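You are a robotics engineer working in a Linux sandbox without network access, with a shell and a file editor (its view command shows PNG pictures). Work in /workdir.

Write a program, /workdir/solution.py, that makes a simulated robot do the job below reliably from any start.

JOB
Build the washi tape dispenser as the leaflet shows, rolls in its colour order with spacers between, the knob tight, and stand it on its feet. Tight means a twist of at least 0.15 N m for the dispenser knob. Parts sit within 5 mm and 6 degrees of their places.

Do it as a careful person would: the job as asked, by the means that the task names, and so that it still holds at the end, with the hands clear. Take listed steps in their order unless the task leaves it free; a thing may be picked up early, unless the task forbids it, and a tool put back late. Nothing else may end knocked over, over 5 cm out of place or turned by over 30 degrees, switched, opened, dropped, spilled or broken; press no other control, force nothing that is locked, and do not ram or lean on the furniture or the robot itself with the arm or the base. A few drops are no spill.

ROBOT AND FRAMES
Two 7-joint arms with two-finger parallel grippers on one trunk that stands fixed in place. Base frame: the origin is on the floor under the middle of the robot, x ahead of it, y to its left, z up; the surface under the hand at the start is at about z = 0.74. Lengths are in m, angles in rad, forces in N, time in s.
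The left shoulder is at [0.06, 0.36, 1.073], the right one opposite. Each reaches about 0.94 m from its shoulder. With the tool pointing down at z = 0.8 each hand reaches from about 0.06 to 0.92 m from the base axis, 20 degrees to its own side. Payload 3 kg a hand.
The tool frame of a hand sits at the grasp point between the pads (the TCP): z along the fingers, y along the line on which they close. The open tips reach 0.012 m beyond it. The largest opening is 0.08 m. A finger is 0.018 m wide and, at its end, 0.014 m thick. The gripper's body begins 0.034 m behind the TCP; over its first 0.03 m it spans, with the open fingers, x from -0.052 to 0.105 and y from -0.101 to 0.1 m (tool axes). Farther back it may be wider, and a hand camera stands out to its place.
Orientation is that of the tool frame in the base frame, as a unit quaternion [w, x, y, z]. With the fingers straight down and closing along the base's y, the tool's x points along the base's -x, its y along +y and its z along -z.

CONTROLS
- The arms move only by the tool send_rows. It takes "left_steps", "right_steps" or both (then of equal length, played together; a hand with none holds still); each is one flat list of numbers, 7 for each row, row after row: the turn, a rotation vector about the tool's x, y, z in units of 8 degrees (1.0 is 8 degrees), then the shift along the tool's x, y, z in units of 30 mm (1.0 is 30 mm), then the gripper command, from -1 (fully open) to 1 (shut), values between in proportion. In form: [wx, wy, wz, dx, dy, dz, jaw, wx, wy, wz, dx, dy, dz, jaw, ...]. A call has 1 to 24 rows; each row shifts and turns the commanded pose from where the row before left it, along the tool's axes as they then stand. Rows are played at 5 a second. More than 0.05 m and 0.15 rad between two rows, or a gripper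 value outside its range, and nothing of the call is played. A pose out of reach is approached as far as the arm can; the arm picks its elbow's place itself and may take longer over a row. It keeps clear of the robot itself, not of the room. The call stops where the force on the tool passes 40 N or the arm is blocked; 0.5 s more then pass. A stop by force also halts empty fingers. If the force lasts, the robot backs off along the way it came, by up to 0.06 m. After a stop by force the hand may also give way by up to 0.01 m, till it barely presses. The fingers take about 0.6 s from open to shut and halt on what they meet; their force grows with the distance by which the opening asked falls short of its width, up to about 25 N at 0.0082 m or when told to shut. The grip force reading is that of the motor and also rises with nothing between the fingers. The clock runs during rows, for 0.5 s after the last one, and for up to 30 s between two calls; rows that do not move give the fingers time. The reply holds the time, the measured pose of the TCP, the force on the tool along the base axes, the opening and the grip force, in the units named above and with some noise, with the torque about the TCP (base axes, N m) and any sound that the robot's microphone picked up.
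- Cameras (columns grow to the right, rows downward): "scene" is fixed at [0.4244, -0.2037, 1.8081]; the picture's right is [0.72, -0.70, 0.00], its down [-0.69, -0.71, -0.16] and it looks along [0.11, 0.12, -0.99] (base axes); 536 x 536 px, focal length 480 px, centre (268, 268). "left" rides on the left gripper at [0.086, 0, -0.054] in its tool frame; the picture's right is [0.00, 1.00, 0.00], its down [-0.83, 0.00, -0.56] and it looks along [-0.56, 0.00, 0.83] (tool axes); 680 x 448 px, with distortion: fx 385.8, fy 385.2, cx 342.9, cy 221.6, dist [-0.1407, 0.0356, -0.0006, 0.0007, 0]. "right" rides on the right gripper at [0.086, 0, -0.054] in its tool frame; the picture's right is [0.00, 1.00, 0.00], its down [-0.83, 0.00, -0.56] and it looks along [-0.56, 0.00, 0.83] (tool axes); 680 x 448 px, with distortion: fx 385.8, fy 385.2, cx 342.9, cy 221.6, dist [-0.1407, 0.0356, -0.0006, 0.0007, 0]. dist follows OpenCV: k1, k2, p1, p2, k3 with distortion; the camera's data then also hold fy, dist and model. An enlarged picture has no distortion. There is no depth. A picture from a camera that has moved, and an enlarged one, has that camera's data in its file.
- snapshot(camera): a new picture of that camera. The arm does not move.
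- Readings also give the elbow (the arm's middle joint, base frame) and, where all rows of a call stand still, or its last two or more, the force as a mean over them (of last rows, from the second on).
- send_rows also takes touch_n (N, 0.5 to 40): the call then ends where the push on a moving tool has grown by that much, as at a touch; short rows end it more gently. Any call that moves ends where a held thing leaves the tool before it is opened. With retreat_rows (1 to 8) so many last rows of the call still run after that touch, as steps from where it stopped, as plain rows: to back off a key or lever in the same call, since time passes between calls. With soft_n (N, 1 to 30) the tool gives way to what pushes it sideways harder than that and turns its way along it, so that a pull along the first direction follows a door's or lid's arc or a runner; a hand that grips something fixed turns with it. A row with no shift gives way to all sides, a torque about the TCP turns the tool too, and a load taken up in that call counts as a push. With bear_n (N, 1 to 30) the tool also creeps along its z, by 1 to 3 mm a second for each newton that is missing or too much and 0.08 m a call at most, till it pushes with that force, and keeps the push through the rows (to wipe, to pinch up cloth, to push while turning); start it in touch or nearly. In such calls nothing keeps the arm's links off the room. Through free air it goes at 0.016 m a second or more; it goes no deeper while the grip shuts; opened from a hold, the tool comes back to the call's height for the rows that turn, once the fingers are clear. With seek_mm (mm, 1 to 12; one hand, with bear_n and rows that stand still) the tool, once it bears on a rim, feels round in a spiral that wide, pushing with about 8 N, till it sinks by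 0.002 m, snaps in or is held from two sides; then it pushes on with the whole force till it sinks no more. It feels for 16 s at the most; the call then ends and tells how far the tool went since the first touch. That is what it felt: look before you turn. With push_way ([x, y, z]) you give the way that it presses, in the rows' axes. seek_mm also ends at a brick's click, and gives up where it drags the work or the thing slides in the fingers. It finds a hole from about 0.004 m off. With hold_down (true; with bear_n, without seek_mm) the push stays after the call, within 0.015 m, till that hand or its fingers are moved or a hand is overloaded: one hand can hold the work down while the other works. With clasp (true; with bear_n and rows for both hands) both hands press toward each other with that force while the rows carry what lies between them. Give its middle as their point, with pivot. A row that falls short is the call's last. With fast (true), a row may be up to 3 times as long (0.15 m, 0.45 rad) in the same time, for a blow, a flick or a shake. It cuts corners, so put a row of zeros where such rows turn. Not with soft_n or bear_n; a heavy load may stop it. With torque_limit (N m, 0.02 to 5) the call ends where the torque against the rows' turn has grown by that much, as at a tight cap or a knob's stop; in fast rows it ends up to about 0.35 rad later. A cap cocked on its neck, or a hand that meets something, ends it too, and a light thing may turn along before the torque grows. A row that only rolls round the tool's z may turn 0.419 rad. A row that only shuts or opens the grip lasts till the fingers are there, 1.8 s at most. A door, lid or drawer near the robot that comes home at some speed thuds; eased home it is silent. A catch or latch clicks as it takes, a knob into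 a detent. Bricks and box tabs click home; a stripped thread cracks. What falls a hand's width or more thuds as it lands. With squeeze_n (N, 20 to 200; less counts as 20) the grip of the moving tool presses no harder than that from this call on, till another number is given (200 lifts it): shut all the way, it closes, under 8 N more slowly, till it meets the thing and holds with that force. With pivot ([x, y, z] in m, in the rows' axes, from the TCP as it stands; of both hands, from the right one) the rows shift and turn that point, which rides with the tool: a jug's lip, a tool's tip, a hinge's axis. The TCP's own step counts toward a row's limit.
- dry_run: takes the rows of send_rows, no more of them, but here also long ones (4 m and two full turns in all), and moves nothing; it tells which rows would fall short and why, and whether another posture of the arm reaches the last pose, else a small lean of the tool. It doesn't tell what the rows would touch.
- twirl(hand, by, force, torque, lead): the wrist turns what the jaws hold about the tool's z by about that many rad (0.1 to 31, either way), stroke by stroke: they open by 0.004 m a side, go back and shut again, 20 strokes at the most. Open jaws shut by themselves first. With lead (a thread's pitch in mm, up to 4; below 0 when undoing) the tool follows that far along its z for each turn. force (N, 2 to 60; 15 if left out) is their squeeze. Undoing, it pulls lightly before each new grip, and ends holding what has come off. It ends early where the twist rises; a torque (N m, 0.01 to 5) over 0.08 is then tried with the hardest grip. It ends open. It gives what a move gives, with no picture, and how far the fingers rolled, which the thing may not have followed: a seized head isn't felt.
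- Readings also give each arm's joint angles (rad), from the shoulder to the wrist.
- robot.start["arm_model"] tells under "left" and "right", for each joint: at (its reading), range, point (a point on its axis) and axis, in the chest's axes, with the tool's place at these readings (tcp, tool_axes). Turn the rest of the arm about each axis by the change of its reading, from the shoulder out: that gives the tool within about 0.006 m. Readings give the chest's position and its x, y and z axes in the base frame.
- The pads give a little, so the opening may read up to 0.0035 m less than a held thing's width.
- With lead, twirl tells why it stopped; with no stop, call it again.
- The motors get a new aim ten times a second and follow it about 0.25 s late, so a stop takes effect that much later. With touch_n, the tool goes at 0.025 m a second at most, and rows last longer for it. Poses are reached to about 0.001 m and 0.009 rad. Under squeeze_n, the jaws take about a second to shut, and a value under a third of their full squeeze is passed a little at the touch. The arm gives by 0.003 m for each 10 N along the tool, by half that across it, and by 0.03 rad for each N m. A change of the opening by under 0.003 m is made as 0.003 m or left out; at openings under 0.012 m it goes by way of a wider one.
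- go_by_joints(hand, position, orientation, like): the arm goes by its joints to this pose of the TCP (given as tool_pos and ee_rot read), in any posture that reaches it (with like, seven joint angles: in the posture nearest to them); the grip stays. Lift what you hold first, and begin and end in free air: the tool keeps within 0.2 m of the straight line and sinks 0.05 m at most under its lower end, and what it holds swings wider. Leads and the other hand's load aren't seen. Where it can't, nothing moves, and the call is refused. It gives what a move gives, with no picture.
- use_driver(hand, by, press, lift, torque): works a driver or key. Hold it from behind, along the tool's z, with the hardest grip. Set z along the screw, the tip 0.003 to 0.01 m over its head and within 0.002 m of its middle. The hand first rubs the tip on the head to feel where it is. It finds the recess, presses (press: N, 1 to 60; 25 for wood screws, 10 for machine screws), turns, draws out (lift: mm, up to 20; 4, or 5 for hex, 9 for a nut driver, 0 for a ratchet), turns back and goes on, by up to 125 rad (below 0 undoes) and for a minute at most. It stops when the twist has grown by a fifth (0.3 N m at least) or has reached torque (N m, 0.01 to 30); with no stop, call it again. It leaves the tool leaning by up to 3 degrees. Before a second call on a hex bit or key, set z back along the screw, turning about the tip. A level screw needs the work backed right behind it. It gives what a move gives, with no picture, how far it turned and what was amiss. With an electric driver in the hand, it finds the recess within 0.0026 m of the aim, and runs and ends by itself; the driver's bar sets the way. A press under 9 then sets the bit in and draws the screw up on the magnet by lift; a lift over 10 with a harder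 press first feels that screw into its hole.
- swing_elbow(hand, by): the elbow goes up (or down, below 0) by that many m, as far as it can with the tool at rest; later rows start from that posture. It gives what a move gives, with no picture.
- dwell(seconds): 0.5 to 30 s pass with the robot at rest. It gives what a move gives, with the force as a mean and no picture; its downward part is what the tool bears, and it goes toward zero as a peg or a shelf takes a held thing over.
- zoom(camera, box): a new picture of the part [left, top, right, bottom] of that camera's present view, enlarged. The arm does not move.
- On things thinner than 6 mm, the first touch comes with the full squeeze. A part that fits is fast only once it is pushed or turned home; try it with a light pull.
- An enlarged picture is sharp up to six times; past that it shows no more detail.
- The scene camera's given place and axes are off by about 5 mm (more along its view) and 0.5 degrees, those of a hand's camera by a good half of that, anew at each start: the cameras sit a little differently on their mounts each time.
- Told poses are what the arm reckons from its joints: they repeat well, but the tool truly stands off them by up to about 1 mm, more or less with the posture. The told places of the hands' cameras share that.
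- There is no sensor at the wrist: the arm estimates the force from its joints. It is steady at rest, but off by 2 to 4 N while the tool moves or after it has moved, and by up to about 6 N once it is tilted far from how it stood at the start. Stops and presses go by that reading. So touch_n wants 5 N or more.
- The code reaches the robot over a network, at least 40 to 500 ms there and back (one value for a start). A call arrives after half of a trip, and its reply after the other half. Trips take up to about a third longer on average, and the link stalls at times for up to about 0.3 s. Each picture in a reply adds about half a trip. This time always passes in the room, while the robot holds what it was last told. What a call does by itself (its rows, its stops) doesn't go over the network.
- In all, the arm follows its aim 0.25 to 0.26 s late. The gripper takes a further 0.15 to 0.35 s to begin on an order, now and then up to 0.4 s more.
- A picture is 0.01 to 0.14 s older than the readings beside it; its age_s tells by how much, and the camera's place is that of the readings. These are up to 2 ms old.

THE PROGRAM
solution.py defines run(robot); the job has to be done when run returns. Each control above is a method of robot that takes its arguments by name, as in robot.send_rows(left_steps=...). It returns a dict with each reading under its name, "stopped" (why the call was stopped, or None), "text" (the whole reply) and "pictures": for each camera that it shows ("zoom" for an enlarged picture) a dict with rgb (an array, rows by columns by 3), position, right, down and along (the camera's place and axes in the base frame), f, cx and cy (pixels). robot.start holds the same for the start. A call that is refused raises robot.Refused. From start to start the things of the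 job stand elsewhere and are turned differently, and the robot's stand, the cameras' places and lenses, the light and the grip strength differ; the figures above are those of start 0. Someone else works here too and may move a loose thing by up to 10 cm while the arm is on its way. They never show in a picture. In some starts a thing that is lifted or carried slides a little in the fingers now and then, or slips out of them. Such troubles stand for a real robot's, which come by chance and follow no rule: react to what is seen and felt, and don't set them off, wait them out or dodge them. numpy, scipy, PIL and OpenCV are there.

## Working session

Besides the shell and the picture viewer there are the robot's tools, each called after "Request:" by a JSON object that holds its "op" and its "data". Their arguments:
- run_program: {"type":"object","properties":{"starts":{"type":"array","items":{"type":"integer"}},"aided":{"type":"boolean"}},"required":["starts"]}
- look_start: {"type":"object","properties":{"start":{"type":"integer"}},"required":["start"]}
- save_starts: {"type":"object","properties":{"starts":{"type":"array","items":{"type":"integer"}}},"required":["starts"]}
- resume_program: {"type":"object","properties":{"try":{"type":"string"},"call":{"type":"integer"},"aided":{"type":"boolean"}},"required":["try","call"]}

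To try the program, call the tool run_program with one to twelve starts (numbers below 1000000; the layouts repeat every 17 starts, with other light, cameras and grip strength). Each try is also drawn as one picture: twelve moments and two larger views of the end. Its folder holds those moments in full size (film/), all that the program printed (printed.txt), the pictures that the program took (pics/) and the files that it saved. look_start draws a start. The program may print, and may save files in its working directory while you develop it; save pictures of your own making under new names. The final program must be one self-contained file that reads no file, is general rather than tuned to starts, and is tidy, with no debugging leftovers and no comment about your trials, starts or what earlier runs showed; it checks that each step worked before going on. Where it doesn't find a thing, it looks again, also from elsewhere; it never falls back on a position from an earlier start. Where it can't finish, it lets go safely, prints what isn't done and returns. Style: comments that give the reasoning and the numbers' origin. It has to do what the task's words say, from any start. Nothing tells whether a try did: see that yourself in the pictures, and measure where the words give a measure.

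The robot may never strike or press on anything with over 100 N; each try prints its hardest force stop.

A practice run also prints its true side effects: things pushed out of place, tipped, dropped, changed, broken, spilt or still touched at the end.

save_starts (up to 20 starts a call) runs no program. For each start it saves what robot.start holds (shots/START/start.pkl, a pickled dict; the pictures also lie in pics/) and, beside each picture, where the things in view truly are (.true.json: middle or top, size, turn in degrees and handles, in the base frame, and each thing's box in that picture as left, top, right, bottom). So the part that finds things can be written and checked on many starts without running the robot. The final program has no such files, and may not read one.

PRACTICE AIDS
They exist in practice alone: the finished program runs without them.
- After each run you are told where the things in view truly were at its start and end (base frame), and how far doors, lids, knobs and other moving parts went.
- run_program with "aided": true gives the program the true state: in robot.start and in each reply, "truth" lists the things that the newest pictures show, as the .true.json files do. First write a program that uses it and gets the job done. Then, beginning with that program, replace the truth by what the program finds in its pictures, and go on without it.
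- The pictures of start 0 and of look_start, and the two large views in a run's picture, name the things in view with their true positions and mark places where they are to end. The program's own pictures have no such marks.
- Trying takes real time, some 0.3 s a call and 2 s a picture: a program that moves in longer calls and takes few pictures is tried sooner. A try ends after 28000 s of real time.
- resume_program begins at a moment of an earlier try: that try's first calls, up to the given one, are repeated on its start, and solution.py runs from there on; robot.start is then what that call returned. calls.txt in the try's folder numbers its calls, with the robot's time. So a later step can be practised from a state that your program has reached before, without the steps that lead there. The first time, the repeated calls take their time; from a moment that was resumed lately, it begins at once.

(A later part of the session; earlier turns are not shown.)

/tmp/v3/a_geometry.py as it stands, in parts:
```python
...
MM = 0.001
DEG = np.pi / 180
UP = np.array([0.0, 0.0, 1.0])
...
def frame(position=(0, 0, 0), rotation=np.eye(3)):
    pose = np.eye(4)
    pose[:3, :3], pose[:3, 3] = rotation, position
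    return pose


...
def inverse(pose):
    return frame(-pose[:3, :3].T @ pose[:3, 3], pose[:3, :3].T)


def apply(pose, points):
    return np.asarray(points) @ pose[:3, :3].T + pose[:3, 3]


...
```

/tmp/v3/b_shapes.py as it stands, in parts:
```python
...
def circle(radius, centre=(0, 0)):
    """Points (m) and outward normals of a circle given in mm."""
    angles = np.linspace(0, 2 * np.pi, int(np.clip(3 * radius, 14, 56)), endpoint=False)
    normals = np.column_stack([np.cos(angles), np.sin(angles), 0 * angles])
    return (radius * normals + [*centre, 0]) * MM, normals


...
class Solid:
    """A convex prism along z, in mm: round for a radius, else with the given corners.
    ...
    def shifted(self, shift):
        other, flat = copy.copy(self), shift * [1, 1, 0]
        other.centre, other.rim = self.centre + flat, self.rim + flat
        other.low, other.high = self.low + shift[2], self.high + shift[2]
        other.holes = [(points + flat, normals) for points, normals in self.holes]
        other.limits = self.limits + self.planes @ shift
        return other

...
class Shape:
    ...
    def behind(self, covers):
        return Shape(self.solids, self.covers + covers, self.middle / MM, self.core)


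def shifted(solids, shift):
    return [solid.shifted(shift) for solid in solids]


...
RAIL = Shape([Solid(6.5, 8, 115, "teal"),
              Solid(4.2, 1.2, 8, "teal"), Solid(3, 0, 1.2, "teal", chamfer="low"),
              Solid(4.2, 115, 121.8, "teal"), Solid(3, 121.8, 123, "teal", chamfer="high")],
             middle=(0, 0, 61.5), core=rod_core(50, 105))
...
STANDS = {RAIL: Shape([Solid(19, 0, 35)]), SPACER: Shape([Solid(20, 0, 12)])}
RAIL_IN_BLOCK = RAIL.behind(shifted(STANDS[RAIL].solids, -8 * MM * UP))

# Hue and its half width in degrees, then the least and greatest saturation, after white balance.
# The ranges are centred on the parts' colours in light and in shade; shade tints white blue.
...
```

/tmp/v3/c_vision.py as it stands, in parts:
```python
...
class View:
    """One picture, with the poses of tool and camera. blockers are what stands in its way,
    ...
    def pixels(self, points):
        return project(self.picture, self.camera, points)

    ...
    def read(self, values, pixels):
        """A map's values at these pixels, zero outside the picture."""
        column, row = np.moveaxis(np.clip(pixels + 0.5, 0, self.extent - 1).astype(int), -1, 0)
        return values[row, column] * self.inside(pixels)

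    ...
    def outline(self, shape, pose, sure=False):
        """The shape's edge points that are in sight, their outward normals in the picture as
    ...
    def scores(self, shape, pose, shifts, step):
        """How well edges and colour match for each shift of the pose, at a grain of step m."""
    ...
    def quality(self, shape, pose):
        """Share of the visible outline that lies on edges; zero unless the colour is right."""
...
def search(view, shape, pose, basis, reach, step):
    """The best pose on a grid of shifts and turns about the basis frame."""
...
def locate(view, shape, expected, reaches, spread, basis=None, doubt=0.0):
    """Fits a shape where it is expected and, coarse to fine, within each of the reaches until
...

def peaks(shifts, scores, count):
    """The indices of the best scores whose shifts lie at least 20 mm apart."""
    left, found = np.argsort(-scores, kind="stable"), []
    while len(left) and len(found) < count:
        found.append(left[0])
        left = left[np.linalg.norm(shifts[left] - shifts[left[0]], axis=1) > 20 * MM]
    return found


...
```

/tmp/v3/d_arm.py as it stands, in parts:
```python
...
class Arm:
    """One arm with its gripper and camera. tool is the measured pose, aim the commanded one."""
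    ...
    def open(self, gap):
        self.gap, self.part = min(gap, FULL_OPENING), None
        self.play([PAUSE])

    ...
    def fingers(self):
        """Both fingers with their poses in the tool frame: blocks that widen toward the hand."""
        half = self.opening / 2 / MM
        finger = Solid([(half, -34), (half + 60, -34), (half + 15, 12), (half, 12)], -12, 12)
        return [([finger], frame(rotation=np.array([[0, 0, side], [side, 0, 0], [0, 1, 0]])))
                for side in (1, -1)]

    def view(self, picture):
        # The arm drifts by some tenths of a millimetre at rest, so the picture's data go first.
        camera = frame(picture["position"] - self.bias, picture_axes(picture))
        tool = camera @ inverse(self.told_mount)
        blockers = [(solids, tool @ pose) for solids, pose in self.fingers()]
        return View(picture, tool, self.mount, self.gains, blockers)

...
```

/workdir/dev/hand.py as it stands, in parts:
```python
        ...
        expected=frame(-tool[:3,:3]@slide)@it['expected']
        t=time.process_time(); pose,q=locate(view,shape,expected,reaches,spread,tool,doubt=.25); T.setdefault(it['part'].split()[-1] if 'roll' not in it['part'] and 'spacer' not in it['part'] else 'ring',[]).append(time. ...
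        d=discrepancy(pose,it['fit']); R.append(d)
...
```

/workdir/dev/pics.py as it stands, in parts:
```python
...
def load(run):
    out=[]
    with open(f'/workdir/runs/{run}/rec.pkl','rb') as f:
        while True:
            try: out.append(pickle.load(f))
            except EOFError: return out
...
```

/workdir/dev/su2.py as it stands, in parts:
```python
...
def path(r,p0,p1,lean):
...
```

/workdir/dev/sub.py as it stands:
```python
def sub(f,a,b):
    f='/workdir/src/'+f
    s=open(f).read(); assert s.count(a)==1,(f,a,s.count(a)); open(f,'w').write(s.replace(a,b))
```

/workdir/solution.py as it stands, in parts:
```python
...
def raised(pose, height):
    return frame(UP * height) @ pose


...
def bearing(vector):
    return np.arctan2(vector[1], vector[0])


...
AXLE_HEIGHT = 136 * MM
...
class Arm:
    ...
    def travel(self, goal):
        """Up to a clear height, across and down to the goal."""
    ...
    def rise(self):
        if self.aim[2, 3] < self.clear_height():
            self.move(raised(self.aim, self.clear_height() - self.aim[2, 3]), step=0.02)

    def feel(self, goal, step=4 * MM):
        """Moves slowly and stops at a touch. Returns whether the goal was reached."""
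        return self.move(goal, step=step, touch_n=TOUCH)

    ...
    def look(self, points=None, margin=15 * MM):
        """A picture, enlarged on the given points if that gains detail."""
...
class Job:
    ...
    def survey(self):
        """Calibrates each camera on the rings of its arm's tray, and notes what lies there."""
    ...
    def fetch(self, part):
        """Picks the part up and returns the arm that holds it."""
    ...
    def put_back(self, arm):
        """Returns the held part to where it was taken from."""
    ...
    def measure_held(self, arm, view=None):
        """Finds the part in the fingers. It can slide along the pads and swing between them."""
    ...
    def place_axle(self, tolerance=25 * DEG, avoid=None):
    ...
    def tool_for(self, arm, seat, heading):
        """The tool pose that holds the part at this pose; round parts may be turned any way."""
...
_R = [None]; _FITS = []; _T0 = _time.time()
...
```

```bash
cd /workdir; export OMP_NUM_THREADS=1; python - <<'E'
import sys; sys.path.insert(0,'dev')
from sub import sub
sub('b_shapes.py','''RAIL_IN_BLOCK = RAIL.behind(shifted(STANDS[RAIL].solids, -8 * MM * UP))
''','''RAIL_IN_BLOCK = RAIL.behind(shifted(STANDS[RAIL].solids, -8 * MM * UP))
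RAIL_TOP = RAIL.behind([Solid(6.5, 0, 104)])
''')
sub('c_vision.py','''def peaks(shifts, scores, count):''','''def locate_held(view, shape, pose):
    """Fits a part in the fingers, where it can slide along the pads and swing between them."""
    if shape is RAIL:  # the camera looks along it, so only the near end tells a slide from a swing
        pose = search(view, RAIL_TOP, pose, view.tool, [0, 0, 20 * MM, 0, 0, 0], MM)
    reaches = [[4 * MM, 0, 4 * MM, 0, 5 * DEG, 0], [15 * MM, 0, 15 * MM, 0, 35 * DEG, 0]]
    spread = [2 * MM, 0.5 * MM, 1.5 * MM, 1.5 * DEG, 4 * DEG, 1.5 * DEG * (not shape.round)]
    # After a real slide the old pose scores less by 1 or more; the cloth's print can tip the
    # scale toward a false one by 0.1.
    return locate(view, shape, pose, reaches, spread, view.tool, doubt=0.25)


def peaks(shifts, scores, count):''')
s=open('dev/hand.py').read()
s=s.replace("pose,q=locate(view,shape,expected,reaches,spread,tool,doubt=.25)","pose,q=locate_held(view,shape,expected) if 'locate_held' in globals() else locate(view,shape,expected,reaches,spread,tool,doubt=.25)")
open('dev/hand.py','w').write(s)
E
for s in 0,0,0 0,0,6 0,0,15 0,0,-5; do echo "== $s"; (python dev/hand.py src 0 $s rail > /tmp/h0.txt & python dev/hand.py src 1 $s rail > /tmp/h1.txt; wait); cat /tmp/h0.txt /tmp/h1.txt | cut -c1-130 | tail -24; done
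```

```text
== 0,0,0
113 202 rail q 0.63 was 0.87 differs 2.2 from expected 2.0 [-0.2  0.0  1.3]
273 200 rail q 0.96 was 0.97 differs 7.3 from expected 6.8 [-0.3 -0.0 -3.3]
72 fits {'rail': np.float64(0.15)}
222 206 rail q 0.96 was 0.82 differs 27.5 from expected 24.6 [-0.4 -0.2 14.5]
72 fits {'rail': np.float64(0.15)}
== 0,0,6
113 196 rail q 0.86 was 0.90 differs 20.2 from expected 26.7 [-1.1 -0.0 11.0]
139 197 rail q 0.87 was 0.89 differs 4.7 from expected 6.9 [-0.3  0.0 -2.1]
145 195 rail q 0.95 was 0.86 differs 9.7 from expected 8.5 [-0.6  0.0 -4.1]
230 202 rail q 0.89 was 0.91 differs 5.0 from expected 5.5 [ 0.1 -0.0 -2.6]
273 203 rail q 0.89 was 0.87 differs 10.8 from expected 7.8 [-0.3  0.0 -4.9]
273 206 rail q 0.96 was 0.90 differs 10.8 from expected 8.1 [-0.2  0.0 -4.9]
72 fits {'rail': np.float64(0.14)}
104 198 rail q 0.92 was 0.90 differs 8.5 from expected 8.6 [-0.3  0.0 -3.6]
106 200 rail q 0.91 was 0.94 differs 11.6 from expected 8.4 [-0.3  0.0 -5.3]
106 203 rail q 0.88 was 0.90 differs 6.3 from expected 6.1 [-0.1  0.0 -3.0]
110 195 rail q 0.97 was 0.94 differs 14.9 from expected 11.1 [-1.0 -0.0 -6.1]
114 241 rail q 0.93 was 0.91 differs 10.0 from expected 6.7 [-0.0 -0.0 -4.8]
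114 244 rail q 0.97 was 0.94 differs 10.4 from expected 8.2 [-0.6  0.0 -4.5]
118 198 rail q 0.93 was 0.89 differs 11.5 from expected 8.0 [-0.2 -0.0 -5.4]
118 201 rail q 0.97 was 0.93 differs 6.7 from expected 6.0 [-0.1  0.0 -3.2]
120 192 rail q 0.95 was 0.92 differs 9.6 from expected 10.0 [-0.8 -0.0 -3.8]
120 195 rail q 0.84 was 0.91 differs 8.1 from expected 5.0 [ 0.8 -0.0 -4.6]
120 198 rail q 0.96 was 0.92 differs 11.5 from expected 8.4 [-0.2 -0.0 -5.3]
148 220 rail q 0.97 was 0.93 differs 14.8 from expected 10.1 [-0.9  0.0 -6.3]
216 199 rail q 0.90 was 0.95 differs 7.6 from expected 6.7 [-0.3  0.0 -3.6]
222 206 rail q 0.65 was 0.82 differs 52.2 from expected 51.6 [ -0.9   0.2 -18.0]
278 201 rail q 0.98 was 0.93 differs 9.0 from expected 8.5 [-0.9 -0.0 -3.6]
72 fits {'rail': np.float64(0.14)}
== 0,0,15
144 198 rail q 0.84 was 0.92 differs 20.4 from expected 17.0 [-0.9 -0.0 -9.1]
144 201 rail q 0.85 was 0.91 differs 14.1 from expected 16.5 [-1.1 -0.1 -6.1]
146 204 rail q 0.88 was 0.95 differs 7.6 from expected 15.8 [-0.3 -0.0 -3.4]
146 207 rail q 0.90 was 0.88 differs 16.1 from expected 16.2 [-1.1 -0.1 -7.0]
146 210 rail q 0.85 was 0.88 differs 14.4 from expected 16.0 [-0.7 -0.0 -6.5]
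148 220 rail q 0.42 was 0.93 differs 31.3 from expected 15.9 [ -0.7   0.1 -30.3]
148 223 rail q 0.87 was 0.89 differs 12.7 from expected 13.7 [ 0.3  0.0 -6.5]
148 226 rail q 0.98 was 0.88 differs 17.5 from expected 16.8 [-0.8 -0.0 -7.7]
216 199 rail q 0.94 was 0.95 differs 16.2 from expected 16.9 [-1.0  0.1 -7.0]
216 202 rail q 0.93 was 0.89 differs 15.9 from expected 15.1 [-0.6  0.0 -7.3]
216 205 rail q 0.95 was 0.88 differs 19.3 from expected 17.2 [-0.7  0.0 -8.8]
222 206 rail q 0.45 was 0.82 differs 40.2 from expected 18.8 [ -0.3   0.4 -29.5]
222 209 rail q 0.55 was 0.95 differs 12.1 from expected 29.5 [  3.0  -0.0 -10.1]
239 193 rail q 0.89 was 0.91 differs 13.1 from expected 18.9 [-1.3  0.0 -5.1]
239 196 rail q 0.86 was 0.90 differs 18.8 from expected 16.6 [-1.0  0.1 -8.3]
239 199 rail q 0.89 was 0.89 differs 18.4 from expected 16.4 [-0.8  0.0 -8.4]
271 214 rail q 0.95 was 0.86 differs 16.6 from expected 17.1 [-0.9  0.0 -7.1]
271 217 rail q 0.84 was 0.94 differs 13.0 from expected 15.1 [-0.3  0.0 -6.0]
271 220 rail q 0.86 was 0.89 differs 11.2 from expected 15.4 [-0.2 -0.0 -5.2]
278 201 rail q 0.89 was 0.93 differs 4.2 from expected 15.2 [-0.6 -0.0 -2.3]
278 204 rail q 0.86 was 0.86 differs 12.7 from expected 14.0 [-0.2 -0.1 -6.1]
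278 207 rail q 0.88 was 0.90 differs 6.4 from expected 14.3 [-0.0  0.0 -3.3]
287 193 rail q 0.70 was 0.93 differs 7.8 from expected 15.9 [-0.2  0.0 -3.8]
72 fits {'rail': np.float64(0.23)}
== 0,0,-5
103 200 rail q 0.76 was 0.88 differs 19.1 from expected 15.2 [-1.1  0.0 11.0]
111 198 rail q 0.74 was 0.92 differs 5.4 from expected 4.6 [-0.4 -0.0  3.1]
113 202 rail q 0.63 was 0.87 differs 2.2 from expected 4.6 [-0.2  0.0  1.3]
145 195 rail q 0.82 was 0.86 differs 4.2 from expected 3.7 [-0.3  0.0  2.3]
147 205 rail q 0.72 was 0.92 differs 2.6 from expected 4.1 [-0.2 -0.0  1.6]
230 196 rail q 0.76 was 0.91 differs 19.2 from expected 15.7 [-1.4  0.0 11.3]
273 200 rail q 0.79 was 0.97 differs 18.9 from expected 15.5 [-0.9 -0.0 10.5]
273 203 rail q 0.69 was 0.87 differs 18.7 from expected 14.8 [-1.3  0.0 10.6]
273 206 rail q 0.70 was 0.90 differs 18.6 from expected 14.5 [-1.2 -0.0 10.5]
72 fits {'rail': np.float64(0.17)}
104 198 rail q 0.79 was 0.90 differs 2.6 from expected 4.5 [-0.1 -0.0  1.4]
106 197 rail q 0.76 was 0.96 differs 18.5 from expected 15.8 [-1.2 -0.0 10.7]
106 203 rail q 0.76 was 0.90 differs 2.7 from expected 4.8 [-0.2 -0.0  1.5]
114 238 rail q 0.60 was 0.93 differs 15.0 from expected 11.1 [-0.8 -0.1  8.4]
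118 195 rail q 0.83 was 0.96 differs 19.9 from expected 15.6 [-0.7  0.0 10.5]
118 198 rail q 0.80 was 0.89 differs 19.5 from expected 15.6 [-0.6  0.0 10.3]
118 201 rail q 0.73 was 0.93 differs 18.8 from expected 14.7 [-1.2  0.0 10.5]
120 192 rail q 0.74 was 0.92 differs 6.9 from expected 3.6 [-0.3  0.0  3.8]
222 206 rail q 0.96 was 0.82 differs 27.5 from expected 19.9 [-0.5 -0.2 14.5]
278 201 rail q 0.83 was 0.93 differs 19.7 from expected 15.4 [-1.5 -0.0 11.4]
72 fits {'rail': np.float64(0.16)}
```

```bash
cd /workdir; export OMP_NUM_THREADS=1; cat dev/railfit.py; cat > dev/railtop.py <<'E'
"""dev: railtop.py SRCDIR run:n[:slide] ... : score of the rail's top along z, with overlays"""
import sys,glob,pickle,types,time
exec(''.join(open(f).read() for f in sorted(glob.glob(sys.argv[1]+'/[a-y]_*.py')))); cv2.setNumThreads(1)
np.set_printoptions(precision=2,suppress=True,linewidth=200)
ims=[]
for a in sys.argv[2:]:
    r,n,*s=a.split(':'); s=float(s[0]) if s else 0
    it=[i for i in pickle.load(open(glob.glob(f'/tmp/hand/*start{r}.pkl')[0],'rb')) if i['n']==int(n)][0]
    tool=it['tool']; blockers=[(s_,tool@p) for s_,p in Arm.fingers(types.SimpleNamespace(opening=it['opening']))]
    rgb=cv2.imdecode(it['pic']['rgb'],1)
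    view=View(dict(it['pic'],rgb=rgb),tool,it['mount'],it['gains'],blockers)
    exp=frame(-tool[:3,2]*s*MM)@it['expected']
    zs=np.arange(-20,21)*MM
    sc=view.scores(RAIL_TOP,exp,zs[:,None]*tool[:3,2],MM)
    sc2=np.array([view.scores(RAIL_TOP,frame(z*tool[:3,2])@exp,np.zeros((1,3)),MM)[0] for z in zs])
    print(a,'best',zs[sc.argmax()]/MM,zs[sc2.argmax()]/MM,'\n',sc,'\n',sc2)
    im=np.ascontiguousarray(rgb[...,::-1])
    for pose,col in ((exp,(0,0,255)),(frame(zs[sc2.argmax()]*tool[:3,2])@exp,(0,255,255))):
        for p in view.pixels(view.outline(RAIL_TOP,pose)[0]): cv2.circle(im,tuple(int(v) for v in p),1,col,-1)
    ims.append(cv2.resize(im,(680,448)))
while len(ims)%2: ims.append(ims[0]*0)
cv2.imwrite('view/railtop.png',np.vstack([np.hstack(ims[i:i+2]) for i in range(0,len(ims),2)]))
E
python dev/railtop.py src 222:206 113:202 273:200 106:197:-5
```

```text
import sys,glob,pickle,types,time
exec(''.join(open(f).read() for f in sorted(glob.glob(sys.argv[1]+'/[a-y]_*.py')))); cv2.setNumThreads(1)
sys.path.insert(0,'/workdir/dev'); from sheet import sheet
lib=open('/workdir/dev/lib.py').read(); exec(lib[lib.index('def overlay'):])
np.set_printoptions(precision=2,suppress=True,sign=' ',floatmode='fixed')
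ims=[]
for run in('037_start287','037_start278','037_start222'):
  for it in pickle.load(open(f'/tmp/hand/{run}.pkl','rb')):
    if it['part']!='rail': continue
    shape=RAIL; tool=it['tool']
    blockers=[(s,tool@p) for s,p in Arm.fingers(types.SimpleNamespace(opening=it['opening']))]
    view=View(dict(it['pic'],rgb=cv2.imdecode(it['pic']['rgb'],1)),tool,it['mount'],it['gains'],blockers)
    spread=[2*MM,.5*MM,1.5*MM,1.5*DEG,4*DEG,0]; reaches=[[4*MM,0,4*MM,0,5*DEG,0],[15*MM,0,15*MM,0,35*DEG,0]]
    expected=frame(-tool[:3,2]*15*MM)@it['fit']
    pose,q=locate(view,shape,expected,reaches,spread,tool,doubt=.25)
    coarse=search(view,shape,expected,tool,reaches[1],3*MM)
    def desc(p):
        h=inverse(tool)@p; return f"z {apply(h,UP*.108)[[0,2]]/MM} sw {np.degrees(h[0,2]):.1f} q {view.quality(shape,p):.2f} s1 {view.scores(shape,p,np.zeros((1,3)),MM)[0]:.2f} s3 {view.scores(shape,p,np.zeros((1,3)),3*MM)[0]:.2f}"
    print(run[-3:],it['n'],'\n   true  ',desc(it['fit']),'\n   got   ',desc(pose),'\n   coarse',desc(coarse),'\n   refined true',desc(refine(view,shape,it['fit'],expected,tool,spread)))
    if len(ims)<6: ims+=[crop(view,shape,it['fit']),crop(view,shape,pose)]
sheet(ims,'rep',3,600)
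222:206 best 18.0 19.0 
 [ 0.    0.    0.    0.    0.    0.    0.    0.    0.    0.    0.    0.    0.   -0.01 -0.02 -0.06 -0.07 -0.07 -0.04 -0.05 -0.04 -0.07 -0.1  -0.11  0.04  0.05  0.04 -0.03 -0.04 -0.01  0.07  0.12  0.32
  0.33  0.3   0.41  0.55  0.58  0.73  0.71  0.57] 
 [ 0.    0.    0.    0.    0.    0.    0.    0.    0.    0.    0.    0.    0.    0.    0.    0.    0.   -0.08 -0.03 -0.05 -0.04 -0.05 -0.12 -0.05 -0.01 -0.06 -0.16 -0.16 -0.19 -0.22 -0.12  0.04  0.17
  0.11  0.1   0.11  0.28  0.59  0.96  1.07  0.73]
113:202 best 1.0 1.0 
 [ 0.    0.    0.    0.    0.    0.   -0.02 -0.04 -0.03  0.   -0.04 -0.02  0.02  0.08  0.11  0.13  0.2   0.23  0.21  0.28  0.67  0.78  0.72  0.62  0.56  0.54  0.47  0.48  0.5   0.49  0.54  0.53  0.57
  0.6   0.55  0.52  0.51  0.52  0.51  0.52  0.5 ] 
 [ 0.    0.    0.    0.    0.    0.    0.    0.    0.    0.   -0.07  0.11  0.15  0.24  0.21  0.2   0.22  0.23  0.22  0.28  0.67  0.78  0.72  0.62  0.56  0.54  0.48  0.48  0.51  0.49  0.54  0.53  0.57
  0.62  0.55  0.53  0.51  0.52  0.52  0.53  0.51]
273:200 best -20.0 12.0 
 [0. 0. 0. 0. 0. 0. 0. 0. 0. 0. 0. 0. 0. 0. 0. 0. 0. 0. 0. 0. 0. 0. 0. 0. 0. 0. 0. 0. 0. 0. 0. 0. 0. 0. 0. 0. 0. 0. 0. 0. 0.] 
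 [0.   0.   0.   0.   0.   0.   0.   0.   0.   0.   0.   0.   0.   0.   0.   0.   0.   0.   0.   0.   0.   0.46 0.42 0.51 0.45 0.42 0.39 0.47 0.42 0.46 0.51 0.56 0.65 0.52 0.47 0.46 0.48 0.5  0.5
 0.48 0.45]
106:197:-5 best 8.0 -4.0 
 [ 0.    0.    0.    0.    0.    0.    0.    0.    0.    0.    0.04 -0.02  0.03  0.    0.14  0.16  0.3   0.22  0.26  0.25  0.37  0.43  0.4   0.4   0.44  0.4   0.44  0.42  0.44  0.43  0.43  0.42  0.38
  0.39  0.42  0.42  0.4   0.39  0.38  0.34  0.32] 
 [0.   0.   0.   0.   0.   0.   0.   0.   0.   0.   0.   0.   0.   0.   0.35 0.38 0.59 0.48 0.44 0.37 0.37 0.49 0.41 0.38 0.4  0.35 0.44 0.43 0.45 0.39 0.37 0.37 0.35 0.36 0.4  0.4  0.39 0.4  0.41
 0.43 0.36]
```

View /workdir/view/railtop.png

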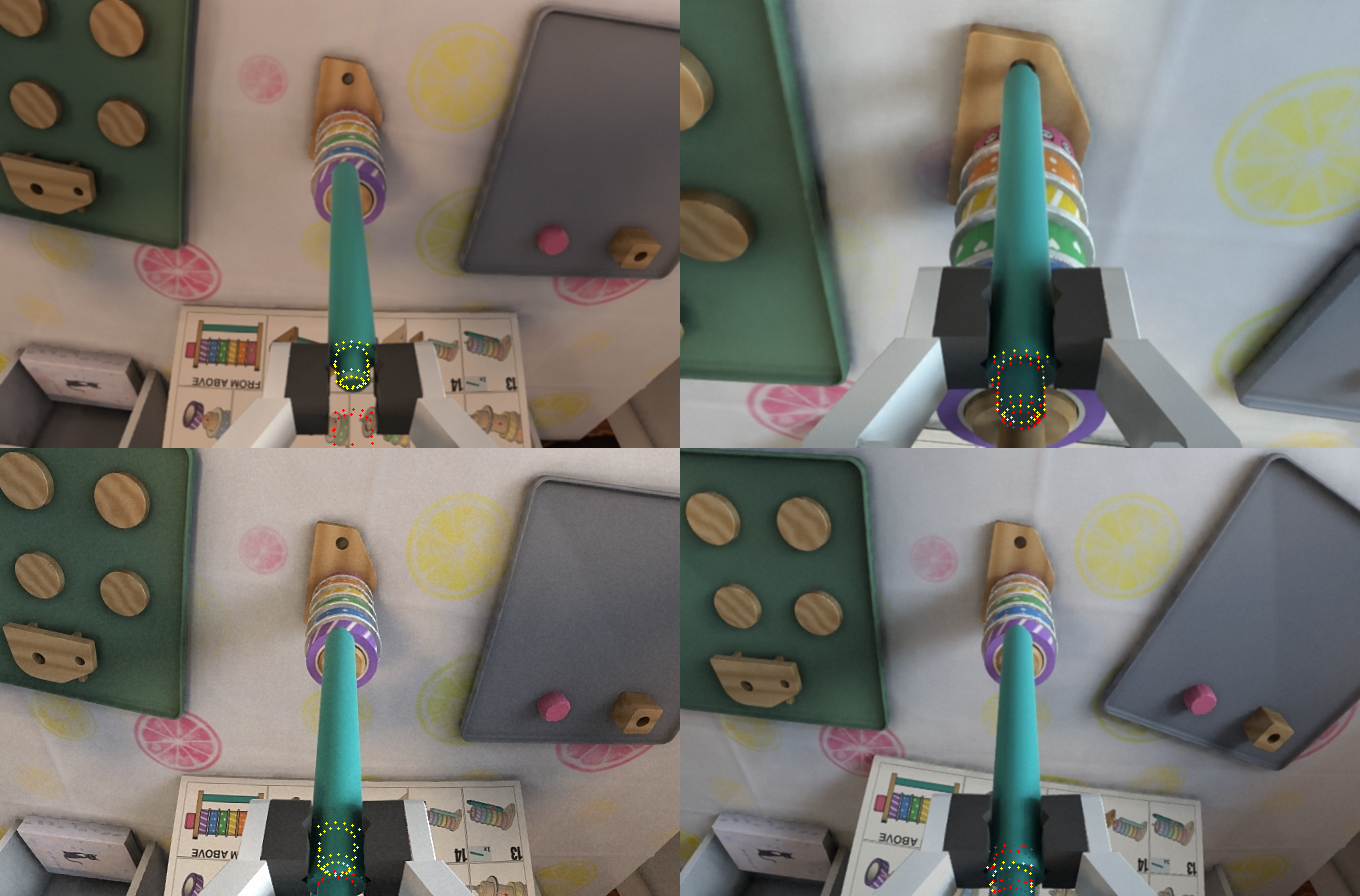

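```bash
cd /workdir; export OMP_NUM_THREADS=1
cat > dev/railtop2.py <<'E'
import sys,glob,pickle,types,time
exec(''.join(open(f).read() for f in sorted(glob.glob(sys.argv[1]+'/[a-y]_*.py')))); cv2.setNumThreads(1)
np.set_printoptions(precision=1,suppress=True,linewidth=200)
out=[]
for f in sorted(glob.glob(sys.argv[2] if len(sys.argv)>2 else '/tmp/hand/*.pkl')):
  for it in pickle.load(open(f,'rb')):
    if it['part']!='rail': continue
    tool=it['tool']; blockers=[(s_,tool@p) for s_,p in Arm.fingers(types.SimpleNamespace(opening=it['opening']))]
    view=View(dict(it['pic'],rgb=cv2.imdecode(it['pic']['rgb'],1)),tool,it['mount'],it['gains'],blockers)
    exp=it['expected']
    slid=search(view,RAIL_TOP,frame(tool[:3,2]*12*MM)@exp,tool,[0,0,9*MM,0,0,0],MM)
    s=view.scores(RAIL_TOP,slid,np.zeros((1,3)),MM)[0]
    z=lambda p: apply(inverse(tool)@p,UP*.108)[[0,2]]/MM
    out.append((s,f"{f[-7:-4]} {it['n']} score {s:.2f} q {view.quality(RAIL_TOP,slid):.2f} exp {z(exp)} slid {z(slid)} fit {z(it['fit'])} {it['q']:.2f}"))
for s,t in sorted(out)[::-1][:16]: print(t)
print(np.percentile([s for s,_ in out],[10,50,90])*100)
E
python dev/railtop2.py src
```

```text
222 209 score 1.11 q 0.80 exp [-3.9  2.5] slid [-3.9 20.5] fit [ 2.4 15.6] 0.95
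222 206 score 1.07 q 0.60 exp [-0.5 -0.1] slid [-0.5 18.9] fit [-3.9  2.5] 0.82
119 199 score 0.76 q 0.31 exp [-0.2 -0.6] slid [-0.2  2.4] fit [-0.9  0.8] 0.88
148 220 score 0.71 q 0.50 exp [-0.  -0.2] slid [-0.   2.8] fit [-1.8  0.6] 0.93
145 195 score 0.70 q 0.41 exp [0.1 0.5] slid [0.1 3.5] fit [-0.8  1.1] 0.86
108 202 score 0.70 q 0.48 exp [-1.1  0.5] slid [-1.1  3.5] fit [-1.   0.4] 0.92
108 199 score 0.69 q 0.42 exp [-1.6  0.9] slid [-1.6  3.9] fit [-1.1  0.5] 0.87
244 197 score 0.69 q 0.60 exp [-0.2  0.5] slid [-0.2  3.5] fit [-1.   1.2] 0.92
113 196 score 0.69 q 0.55 exp [-0.9 -0.1] slid [-0.9 12.9] fit [-2.7  1. ] 0.90
114 244 score 0.68 q 0.46 exp [-0.1  0.4] slid [-0.1  3.4] fit [0.1 0.3] 0.94
287 193 score 0.68 q 0.57 exp [-0.5 -0.1] slid [-0.5  4.9] fit [-1.1  0.9] 0.93
114 241 score 0.67 q 0.42 exp [-0.8  0.8] slid [-0.8  3.8] fit [-0.1  0.4] 0.91
201 208 score 0.67 q 0.53 exp [0.6 0.5] slid [0.6 3.5] fit [-0.6  1.4] 0.85
112 201 score 0.67 q 0.62 exp [0.2 0.3] slid [0.2 3.3] fit [0.9 0.6] 0.90
105 194 score 0.66 q 0.53 exp [ 0.4 -0.6] slid [0.4 2.4] fit [-0.2  0.1] 0.94
109 199 score 0.66 q 0.41 exp [-1.3  1.6] slid [-1.3  4.6] fit [-1.3  1.7] 0.93
[57.3 61.  66.4]
```

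```bash
cd /workdir; export OMP_NUM_THREADS=1; cat dev/weak_test.py | head -30; cat mki.sh; cat > dev/slide_test.py <<'E'

# ---- dev experiment: pictures of a rail that is held higher up than planned
def _build(self):
    self.survey(); self.place_axle()
    part = [p for p in self.parts if p.shape is RAIL][0]
    out = []
    take = Job.take
    for delta in (5, 9, 13, 17, 0):
        Job.take = lambda s, arm, p, grasp: take(s, arm, p, raised(grasp, delta * MM))
        arm = self.fetch(part)
        heading = bearing(-self.axle[:3, :3] @ part.seat[:3, 3])
        for height in (AXLE_HEIGHT + 0.02, 0.03):
            goal = self.tool_for(arm, raised(self.axle @ part.seat, height), heading)
            arm.travel(goal) if height > 0.1 else arm.feel(goal, 8 * MM)
            nominal = frame([0, 0, -delta * MM]) @ arm.held
            view = arm.look(None if height > 0.1 else apply(arm.tool @ nominal, RAIL.cloud))
            out.append(dict(n=_R[0].n, part="rail", pic=dict(view.picture, rgb=cv2.imencode(".png", view.picture["rgb"])[1]),
                            tool=view.tool, mount=arm.mount, gains=arm.gains, opening=arm.opening, expected=view.tool @ nominal,
                            fit=view.tool @ arm.held, q=1, delta=delta, truth=_R[0].truth))
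            _pickle.dump(out, open("slid.pkl", "wb"))
        self.measure_held(arm, view)
        arm.rise(); self.put_back(arm)
    self.todo = []
Job.build = _build
E
python - <<'E'
import sys; sys.path.insert(0,'/workdir/dev')
from sub import sub
sub('c_vision.py','''    if shape is RAIL:  # the camera looks along it, so only the near end tells a slide from a swing
        pose = search(view, RAIL_TOP, pose, view.tool, [0, 0, 20 * MM, 0, 0, 0], MM)
''','')
E
./mk.sh; cat dev/slide_test.py >> solution.py; python -m pyflakes solution.py | head
```

```text
# ---- dev: heavy strokes with weak grips
SKIP_RINGS = True
_state = dict(limit=None, hit=None, z=None)
_play = Arm.play
def play(self, rows, **o):
    if len(rows) == 12 and rows[0][5] > 0 and not np.any(rows[0][:5]):
        a = (self.tool[2, 3], self.push)
        ok = _play(self, rows, **({"torque_limit": _state["limit"]} if _state["limit"] else {}))
        _state["hit"] = not ok; _state["z"] = f"{a[0]*1e3:.1f}/{a[1]:.0f} -> {self.tool[2,3]*1e3:.1f}/{self.push:.0f} aim {self.aim[2,3]*1e3:.1f}"; return True
    return _play(self, rows, **o)
Arm.play = play
def _angle():
    y = {t["name"].split()[-1]: t["yaw"] for t in _R[0].truth}
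    return (y["knob"] - y["axle"]) % 360 if "knob" in y and "axle" in y else None
def _one(self, arm, asked, angle, limit=None):
    _state.update(limit=limit, z=None); along, p = self.stroke(arm, asked, angle * DEG); _state["limit"] = None
    print(f" W asked {asked} {angle}deg lim {limit} hit {_state['hit']}: {_state['z']} press {p:.1f} along {np.degrees(along):.0f} knob {_angle()} at {(self.axle[:2,3]*1e3).round()}")
    return along
def _tighten(self):
    arm = self.use(self.left)
    self.inspect_axle(arm, bearing(self.axle[:3, 0]))
    arm.gap = KNOB_WIDTH + 0.012
    grasp = self.turning_grasp(arm, heading_of(arm.aim))
    arm.move(raised(grasp, 0.025)); arm.feel(grasp, 5 * MM)
    for _ in range(10):
        if _one(self, arm, 11, 280) > 30 * DEG: break
    for asked in (7, 7, 11, 14, 16, 16, 17, 18, 18, 19, 21, 21, 24) + (16, 17, 18, 19) * 3: _one(self, arm, asked, 36)
    limit, step = 0.3, 0.08
#!/bin/bash
# mki.sh "python lines" [try call]: dev build with injected drops
cd /workdir; ./mk.sh $2 $3 >/dev/null; cat dev/inject.py >> solution.py; echo -e "$1" >> solution.py
python -c "import ast;ast.parse(open('solution.py').read())" && wc -l solution.py
1996 solution.py
python3.13: No module named pyflakes
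```

Request:
{"op": "run_program", "data": {"starts": [1,6,10,239], "aided": true}}

```text
start 1: the program crashed; ended at 218 s after 103 calls; force stops 0; side effects: wa rail is still touched; picture: runs/038_start1/film.png
truly, at the start (base frame, m): dispenser axle middle [0.556, 0.09, 0.808], turned 51.0 degrees; pink washi roll middle [0.586, 0.367, 0.751], turned -85.0 degrees; spacer disc middle [0.529, -0.088, 0.753], turned -96.0 degrees; orange washi roll middle [0.499, 0.44, 0.751], turned -85.0 degrees; spacer disc middle [0.521, -0.167, 0.753], turned -96.0 degrees; yellow washi roll middle [0.593, 0.288, 0.751], turned -85.0 degrees; spacer disc middle [0.513, -0.247, 0.753], turned -96.0 degrees; green washi roll middle [0.514, 0.28, 0.751], turned -85.0 degrees; spacer disc middle [0.609, -0.096, 0.753], turned -96.0 degrees; blue washi roll middle [0.579, 0.447, 0.751], turned -85.0 degrees; spacer disc middle [0.601, -0.175, 0.753], turned -96.0 degrees; purple washi roll middle [0.506, 0.36, 0.751], turned -85.0 degrees; tape rail middle [0.663, 0.425, 0.809], turned -85.0 degrees; dispenser side middle [0.683, -0.179, 0.756], turned 174.0 degrees; dispenser knob middle [0.672, 0.33, 0.753], turned -85.0 degrees; grey tape tray middle [0.588, 0.368, 0.757], turned -85.0 degrees
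truly, at the end (base frame, m): dispenser axle middle [0.627, 0.065, 0.808], turned -91.0 degrees; spacer disc middle [0.529, -0.088, 0.753], turned -96.0 degrees; spacer disc middle [0.521, -0.167, 0.753], turned -96.0 degrees; yellow washi roll middle [0.593, 0.288, 0.751], turned -85.0 degrees; spacer disc middle [0.513, -0.247, 0.753], turned -96.0 degrees; green washi roll middle [0.514, 0.28, 0.751], turned -85.0 degrees; spacer disc middle [0.609, -0.096, 0.753], turned -96.0 degrees; spacer disc middle [0.601, -0.175, 0.753], turned -96.0 degrees; tape rail middle [0.513, 0.073, 0.746], turned -92.0 degrees; dispenser side middle [0.683, -0.179, 0.756], turned 174.0 degrees; dispenser knob middle [0.672, 0.33, 0.753], turned -85.0 degrees; green spacer tray middle [0.603, -0.176, 0.746], turned -96.0 degrees; grey tape tray middle [0.588, 0.368, 0.757], turned -85.0 degrees; dispenser leaflet middle [0.918, 0.152, 0.873], turned -83.0 degrees
[0 t=0] wall 03:56:10
Traceback (most recent call last):
  File "solution.py", line 1995, in run
    _run(_R[0])
    ~~~~^^^^^^^
  File "solution.py", line 1899, in run
    job.build()
    ~~~~~~~~~^^
  File "solution.py", line 2006, in _build
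    arm = self.fetch(part)
  File "solution.py", line 1423, in fetch
    self.take(arm, part, grasp)
    ~~~~~~~~~^^^^^^^^^^^^^^^^^^
  File "solution.py", line 2005, in <lambda>
    Job.take = lambda s, arm, p, grasp: take(s, arm, p, raised(grasp, delta * MM))
                                        ~~~~^^^^^^^^^^^^^^^^^^^^^^^^^^^^^^^^^^^^^^
  File "solution.py", line 1455, in take
    raise Retry("the fingers did not get hold of the part")
<run_path>.Retry: the fingers did not get hold of the part

start 6: the program crashed; ended at 271 s after 113 calls; force stops 0; side effects: wa rail is still touched; picture: runs/038_start6/film.png
truly, at the start (base frame, m): dispenser axle middle [0.612, -0.158, 0.808], turned 50.0 degrees; pink washi roll middle [0.6, 0.15, 0.751], turned -91.0 degrees; spacer disc middle [0.524, -0.291, 0.753], turned -89.0 degrees; orange washi roll middle [0.522, 0.232, 0.751], turned -91.0 degrees; spacer disc middle [0.526, -0.371, 0.753], turned -89.0 degrees; yellow washi roll middle [0.598, 0.07, 0.751], turned -91.0 degrees; spacer disc middle [0.528, -0.451, 0.753], turned -89.0 degrees; green washi roll middle [0.518, 0.072, 0.751], turned -91.0 degrees; spacer disc middle [0.604, -0.289, 0.753], turned -89.0 degrees; blue washi roll middle [0.602, 0.23, 0.751], turned -91.0 degrees; spacer disc middle [0.606, -0.369, 0.753], turned -89.0 degrees; purple washi roll middle [0.52, 0.152, 0.751], turned -91.0 degrees; tape rail middle [0.683, 0.198, 0.809], turned -91.0 degrees; dispenser side middle [0.688, -0.363, 0.756], turned -179.0 degrees; dispenser knob middle [0.681, 0.103, 0.753], turned -91.0 degrees; grey tape tray middle [0.602, 0.15, 0.757], turned -91.0 degrees
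truly, at the end (base frame, m): dispenser axle middle [0.592, -0.109, 0.808], turned -106.0 degrees; pink washi roll middle [0.6, 0.15, 0.751], turned -91.0 degrees; spacer disc middle [0.524, -0.291, 0.753], turned -89.0 degrees; orange washi roll middle [0.522, 0.232, 0.751], turned -91.0 degrees; spacer disc middle [0.526, -0.371, 0.753], turned -89.0 degrees; yellow washi roll middle [0.598, 0.07, 0.751], turned -91.0 degrees; spacer disc middle [0.528, -0.451, 0.753], turned -89.0 degrees; green washi roll middle [0.518, 0.072, 0.751], turned -91.0 degrees; spacer disc middle [0.604, -0.289, 0.753], turned -89.0 degrees; blue washi roll middle [0.602, 0.23, 0.751], turned -91.0 degrees; spacer disc middle [0.606, -0.369, 0.753], turned -89.0 degrees; purple washi roll middle [0.52, 0.152, 0.751], turned -91.0 degrees; tape rail middle [0.653, 0.051, 0.936], turned -46.0 degrees; dispenser side middle [0.688, -0.363, 0.756], turned -179.0 degrees; dispenser knob middle [0.681, 0.103, 0.753], turned -91.0 degrees; green spacer tray middle [0.608, -0.369, 0.746], turned -89.0 degrees
[0 t=0] wall 03:56:11
Traceback (most recent call last):
  File "solution.py", line 1995, in run
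    _run(_R[0])
    ~~~~^^^^^^^
  File "solution.py", line 1899, in run
    job.build()
    ~~~~~~~~~^^
  File "solution.py", line 2010, in _build
    arm.travel(goal) if height > 0.1 else arm.feel(goal, 8 * MM)
    ~~~~~~~~~~^^^^^^
  File "solution.py", line 826, in travel
    raise Retry("the arm was stopped on its way")
<run_path>.Retry: the arm was stopped on its way

start 10: the program crashed; ended at 127 s after 61 calls; force stops 0; side effects: none; picture: runs/038_start10/film.png
truly, at the start (base frame, m): dispenser axle middle [0.808, -0.005, 0.808], turned 63.0 degrees; pink washi roll middle [0.752, 0.255, 0.751], turned -93.0 degrees; spacer disc middle [0.652, -0.196, 0.753], turned -90.0 degrees; orange washi roll middle [0.676, 0.339, 0.751], turned -93.0 degrees; spacer disc middle [0.652, -0.276, 0.753], turned -90.0 degrees; yellow washi roll middle [0.747, 0.175, 0.751], turned -93.0 degrees; spacer disc middle [0.652, -0.356, 0.753], turned -90.0 degrees; green washi roll middle [0.667, 0.179, 0.751], turned -93.0 degrees; spacer disc middle [0.732, -0.196, 0.753], turned -90.0 degrees; blue washi roll middle [0.756, 0.335, 0.751], turned -93.0 degrees; spacer disc middle [0.732, -0.276, 0.753], turned -90.0 degrees; purple washi roll middle [0.672, 0.259, 0.751], turned -93.0 degrees; tape rail middle [0.836, 0.3, 0.809], turned -93.0 degrees; dispenser side middle [0.814, -0.272, 0.756], turned 180.0 degrees; dispenser knob middle [0.831, 0.205, 0.753], turned -93.0 degrees; grey tape tray middle [0.754, 0.255, 0.757], turned -93.0 degrees
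truly, at the end (base frame, m): dispenser axle middle [0.67, -0.001, 0.808], turned -95.0 degrees; pink washi roll middle [0.752, 0.255, 0.751], turned -93.0 degrees; spacer disc middle [0.652, -0.196, 0.753], turned -90.0 degrees; orange washi roll middle [0.676, 0.339, 0.751], turned -93.0 degrees; spacer disc middle [0.652, -0.276, 0.753], turned -90.0 degrees; yellow washi roll middle [0.747, 0.175, 0.751], turned -93.0 degrees; spacer disc middle [0.652, -0.356, 0.753], turned -90.0 degrees; green washi roll middle [0.667, 0.179, 0.751], turned -93.0 degrees; spacer disc middle [0.732, -0.196, 0.753], turned -90.0 degrees; blue washi roll middle [0.756, 0.335, 0.751], turned -93.0 degrees; spacer disc middle [0.732, -0.276, 0.753], turned -90.0 degrees; purple washi roll middle [0.672, 0.259, 0.751], turned -93.0 degrees; tape rail middle [0.637, -0.003, 0.802], turned -74.0 degrees; dispenser side middle [0.814, -0.272, 0.756], turned 180.0 degrees; dispenser knob middle [0.831, 0.205, 0.753], turned -93.0 degrees; green spacer tray middle [0.734, -0.276, 0.746], turned -90.0 degrees
[0 t=0] wall 03:56:11
Traceback (most recent call last):
  File "solution.py", line 1995, in run
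    _run(_R[0])
    ~~~~^^^^^^^
  File "solution.py", line 1899, in run
    job.build()
    ~~~~~~~~~^^
  File "solution.py", line 2010, in _build
    arm.travel(goal) if height > 0.1 else arm.feel(goal, 8 * MM)
    ~~~~~~~~~~^^^^^^
  File "solution.py", line 826, in travel
    raise Retry("the arm was stopped on its way")
<run_path>.Retry: the arm was stopped on its way

start 239: the program crashed; ended at 266 s after 113 calls; force stops 0; side effects: wa rail is still touched; picture: runs/038_start239/film.png
truly, at the start (base frame, m): dispenser axle middle [0.556, 0.09, 0.808], turned 51.0 degrees; pink washi roll middle [0.586, 0.367, 0.751], turned -85.0 degrees; spacer disc middle [0.529, -0.088, 0.753], turned -96.0 degrees; orange washi roll middle [0.499, 0.44, 0.751], turned -85.0 degrees; spacer disc middle [0.521, -0.167, 0.753], turned -96.0 degrees; yellow washi roll middle [0.593, 0.288, 0.751], turned -85.0 degrees; spacer disc middle [0.513, -0.247, 0.753], turned -96.0 degrees; green washi roll middle [0.514, 0.28, 0.751], turned -85.0 degrees; spacer disc middle [0.609, -0.096, 0.753], turned -96.0 degrees; blue washi roll middle [0.579, 0.447, 0.751], turned -85.0 degrees; spacer disc middle [0.601, -0.175, 0.753], turned -96.0 degrees; purple washi roll middle [0.506, 0.36, 0.751], turned -85.0 degrees; tape rail middle [0.663, 0.425, 0.809], turned -85.0 degrees; dispenser side middle [0.683, -0.179, 0.756], turned 174.0 degrees; dispenser knob middle [0.672, 0.33, 0.753], turned -85.0 degrees; grey tape tray middle [0.588, 0.368, 0.757], turned -85.0 degrees
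truly, at the end (base frame, m): dispenser axle middle [0.578, 0.095, 0.808], turned -92.0 degrees; pink washi roll middle [0.586, 0.367, 0.751], turned -85.0 degrees; spacer disc middle [0.529, -0.088, 0.753], turned -96.0 degrees; orange washi roll middle [0.499, 0.44, 0.751], turned -85.0 degrees; spacer disc middle [0.521, -0.167, 0.753], turned -96.0 degrees; yellow washi roll middle [0.593, 0.288, 0.751], turned -85.0 degrees; spacer disc middle [0.513, -0.247, 0.753], turned -96.0 degrees; spacer disc middle [0.609, -0.096, 0.753], turned -96.0 degrees; blue washi roll middle [0.578, 0.447, 0.751], turned -85.0 degrees; spacer disc middle [0.601, -0.175, 0.753], turned -96.0 degrees; purple washi roll middle [0.506, 0.36, 0.751], turned -85.0 degrees; tape rail middle [0.725, 0.431, 0.764], turned -81.0 degrees; dispenser side middle [0.683, -0.179, 0.756], turned 174.0 degrees; dispenser knob middle [0.671, 0.33, 0.753], turned -85.0 degrees; grey tape tray middle [0.587, 0.368, 0.757], turned -85.0 degrees; green spacer tray middle [0.603, -0.176, 0.746], turned -96.0 degrees
[0 t=0] wall 03:56:11
Traceback (most recent call last):
  File "solution.py", line 1995, in run
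    _run(_R[0])
    ~~~~^^^^^^^
  File "solution.py", line 1899, in run
    job.build()
    ~~~~~~~~~^^
  File "solution.py", line 2006, in _build
    arm = self.fetch(part)
  File "solution.py", line 1423, in fetch
    self.take(arm, part, grasp)
    ~~~~~~~~~^^^^^^^^^^^^^^^^^^
  File "solution.py", line 2005, in <lambda>
    Job.take = lambda s, arm, p, grasp: take(s, arm, p, raised(grasp, delta * MM))
                                        ~~~~^^^^^^^^^^^^^^^^^^^^^^^^^^^^^^^^^^^^^^
  File "solution.py", line 1455, in take
    raise Retry("the fingers did not get hold of the part")
<run_path>.Retry: the fingers did not get hold of the part
```

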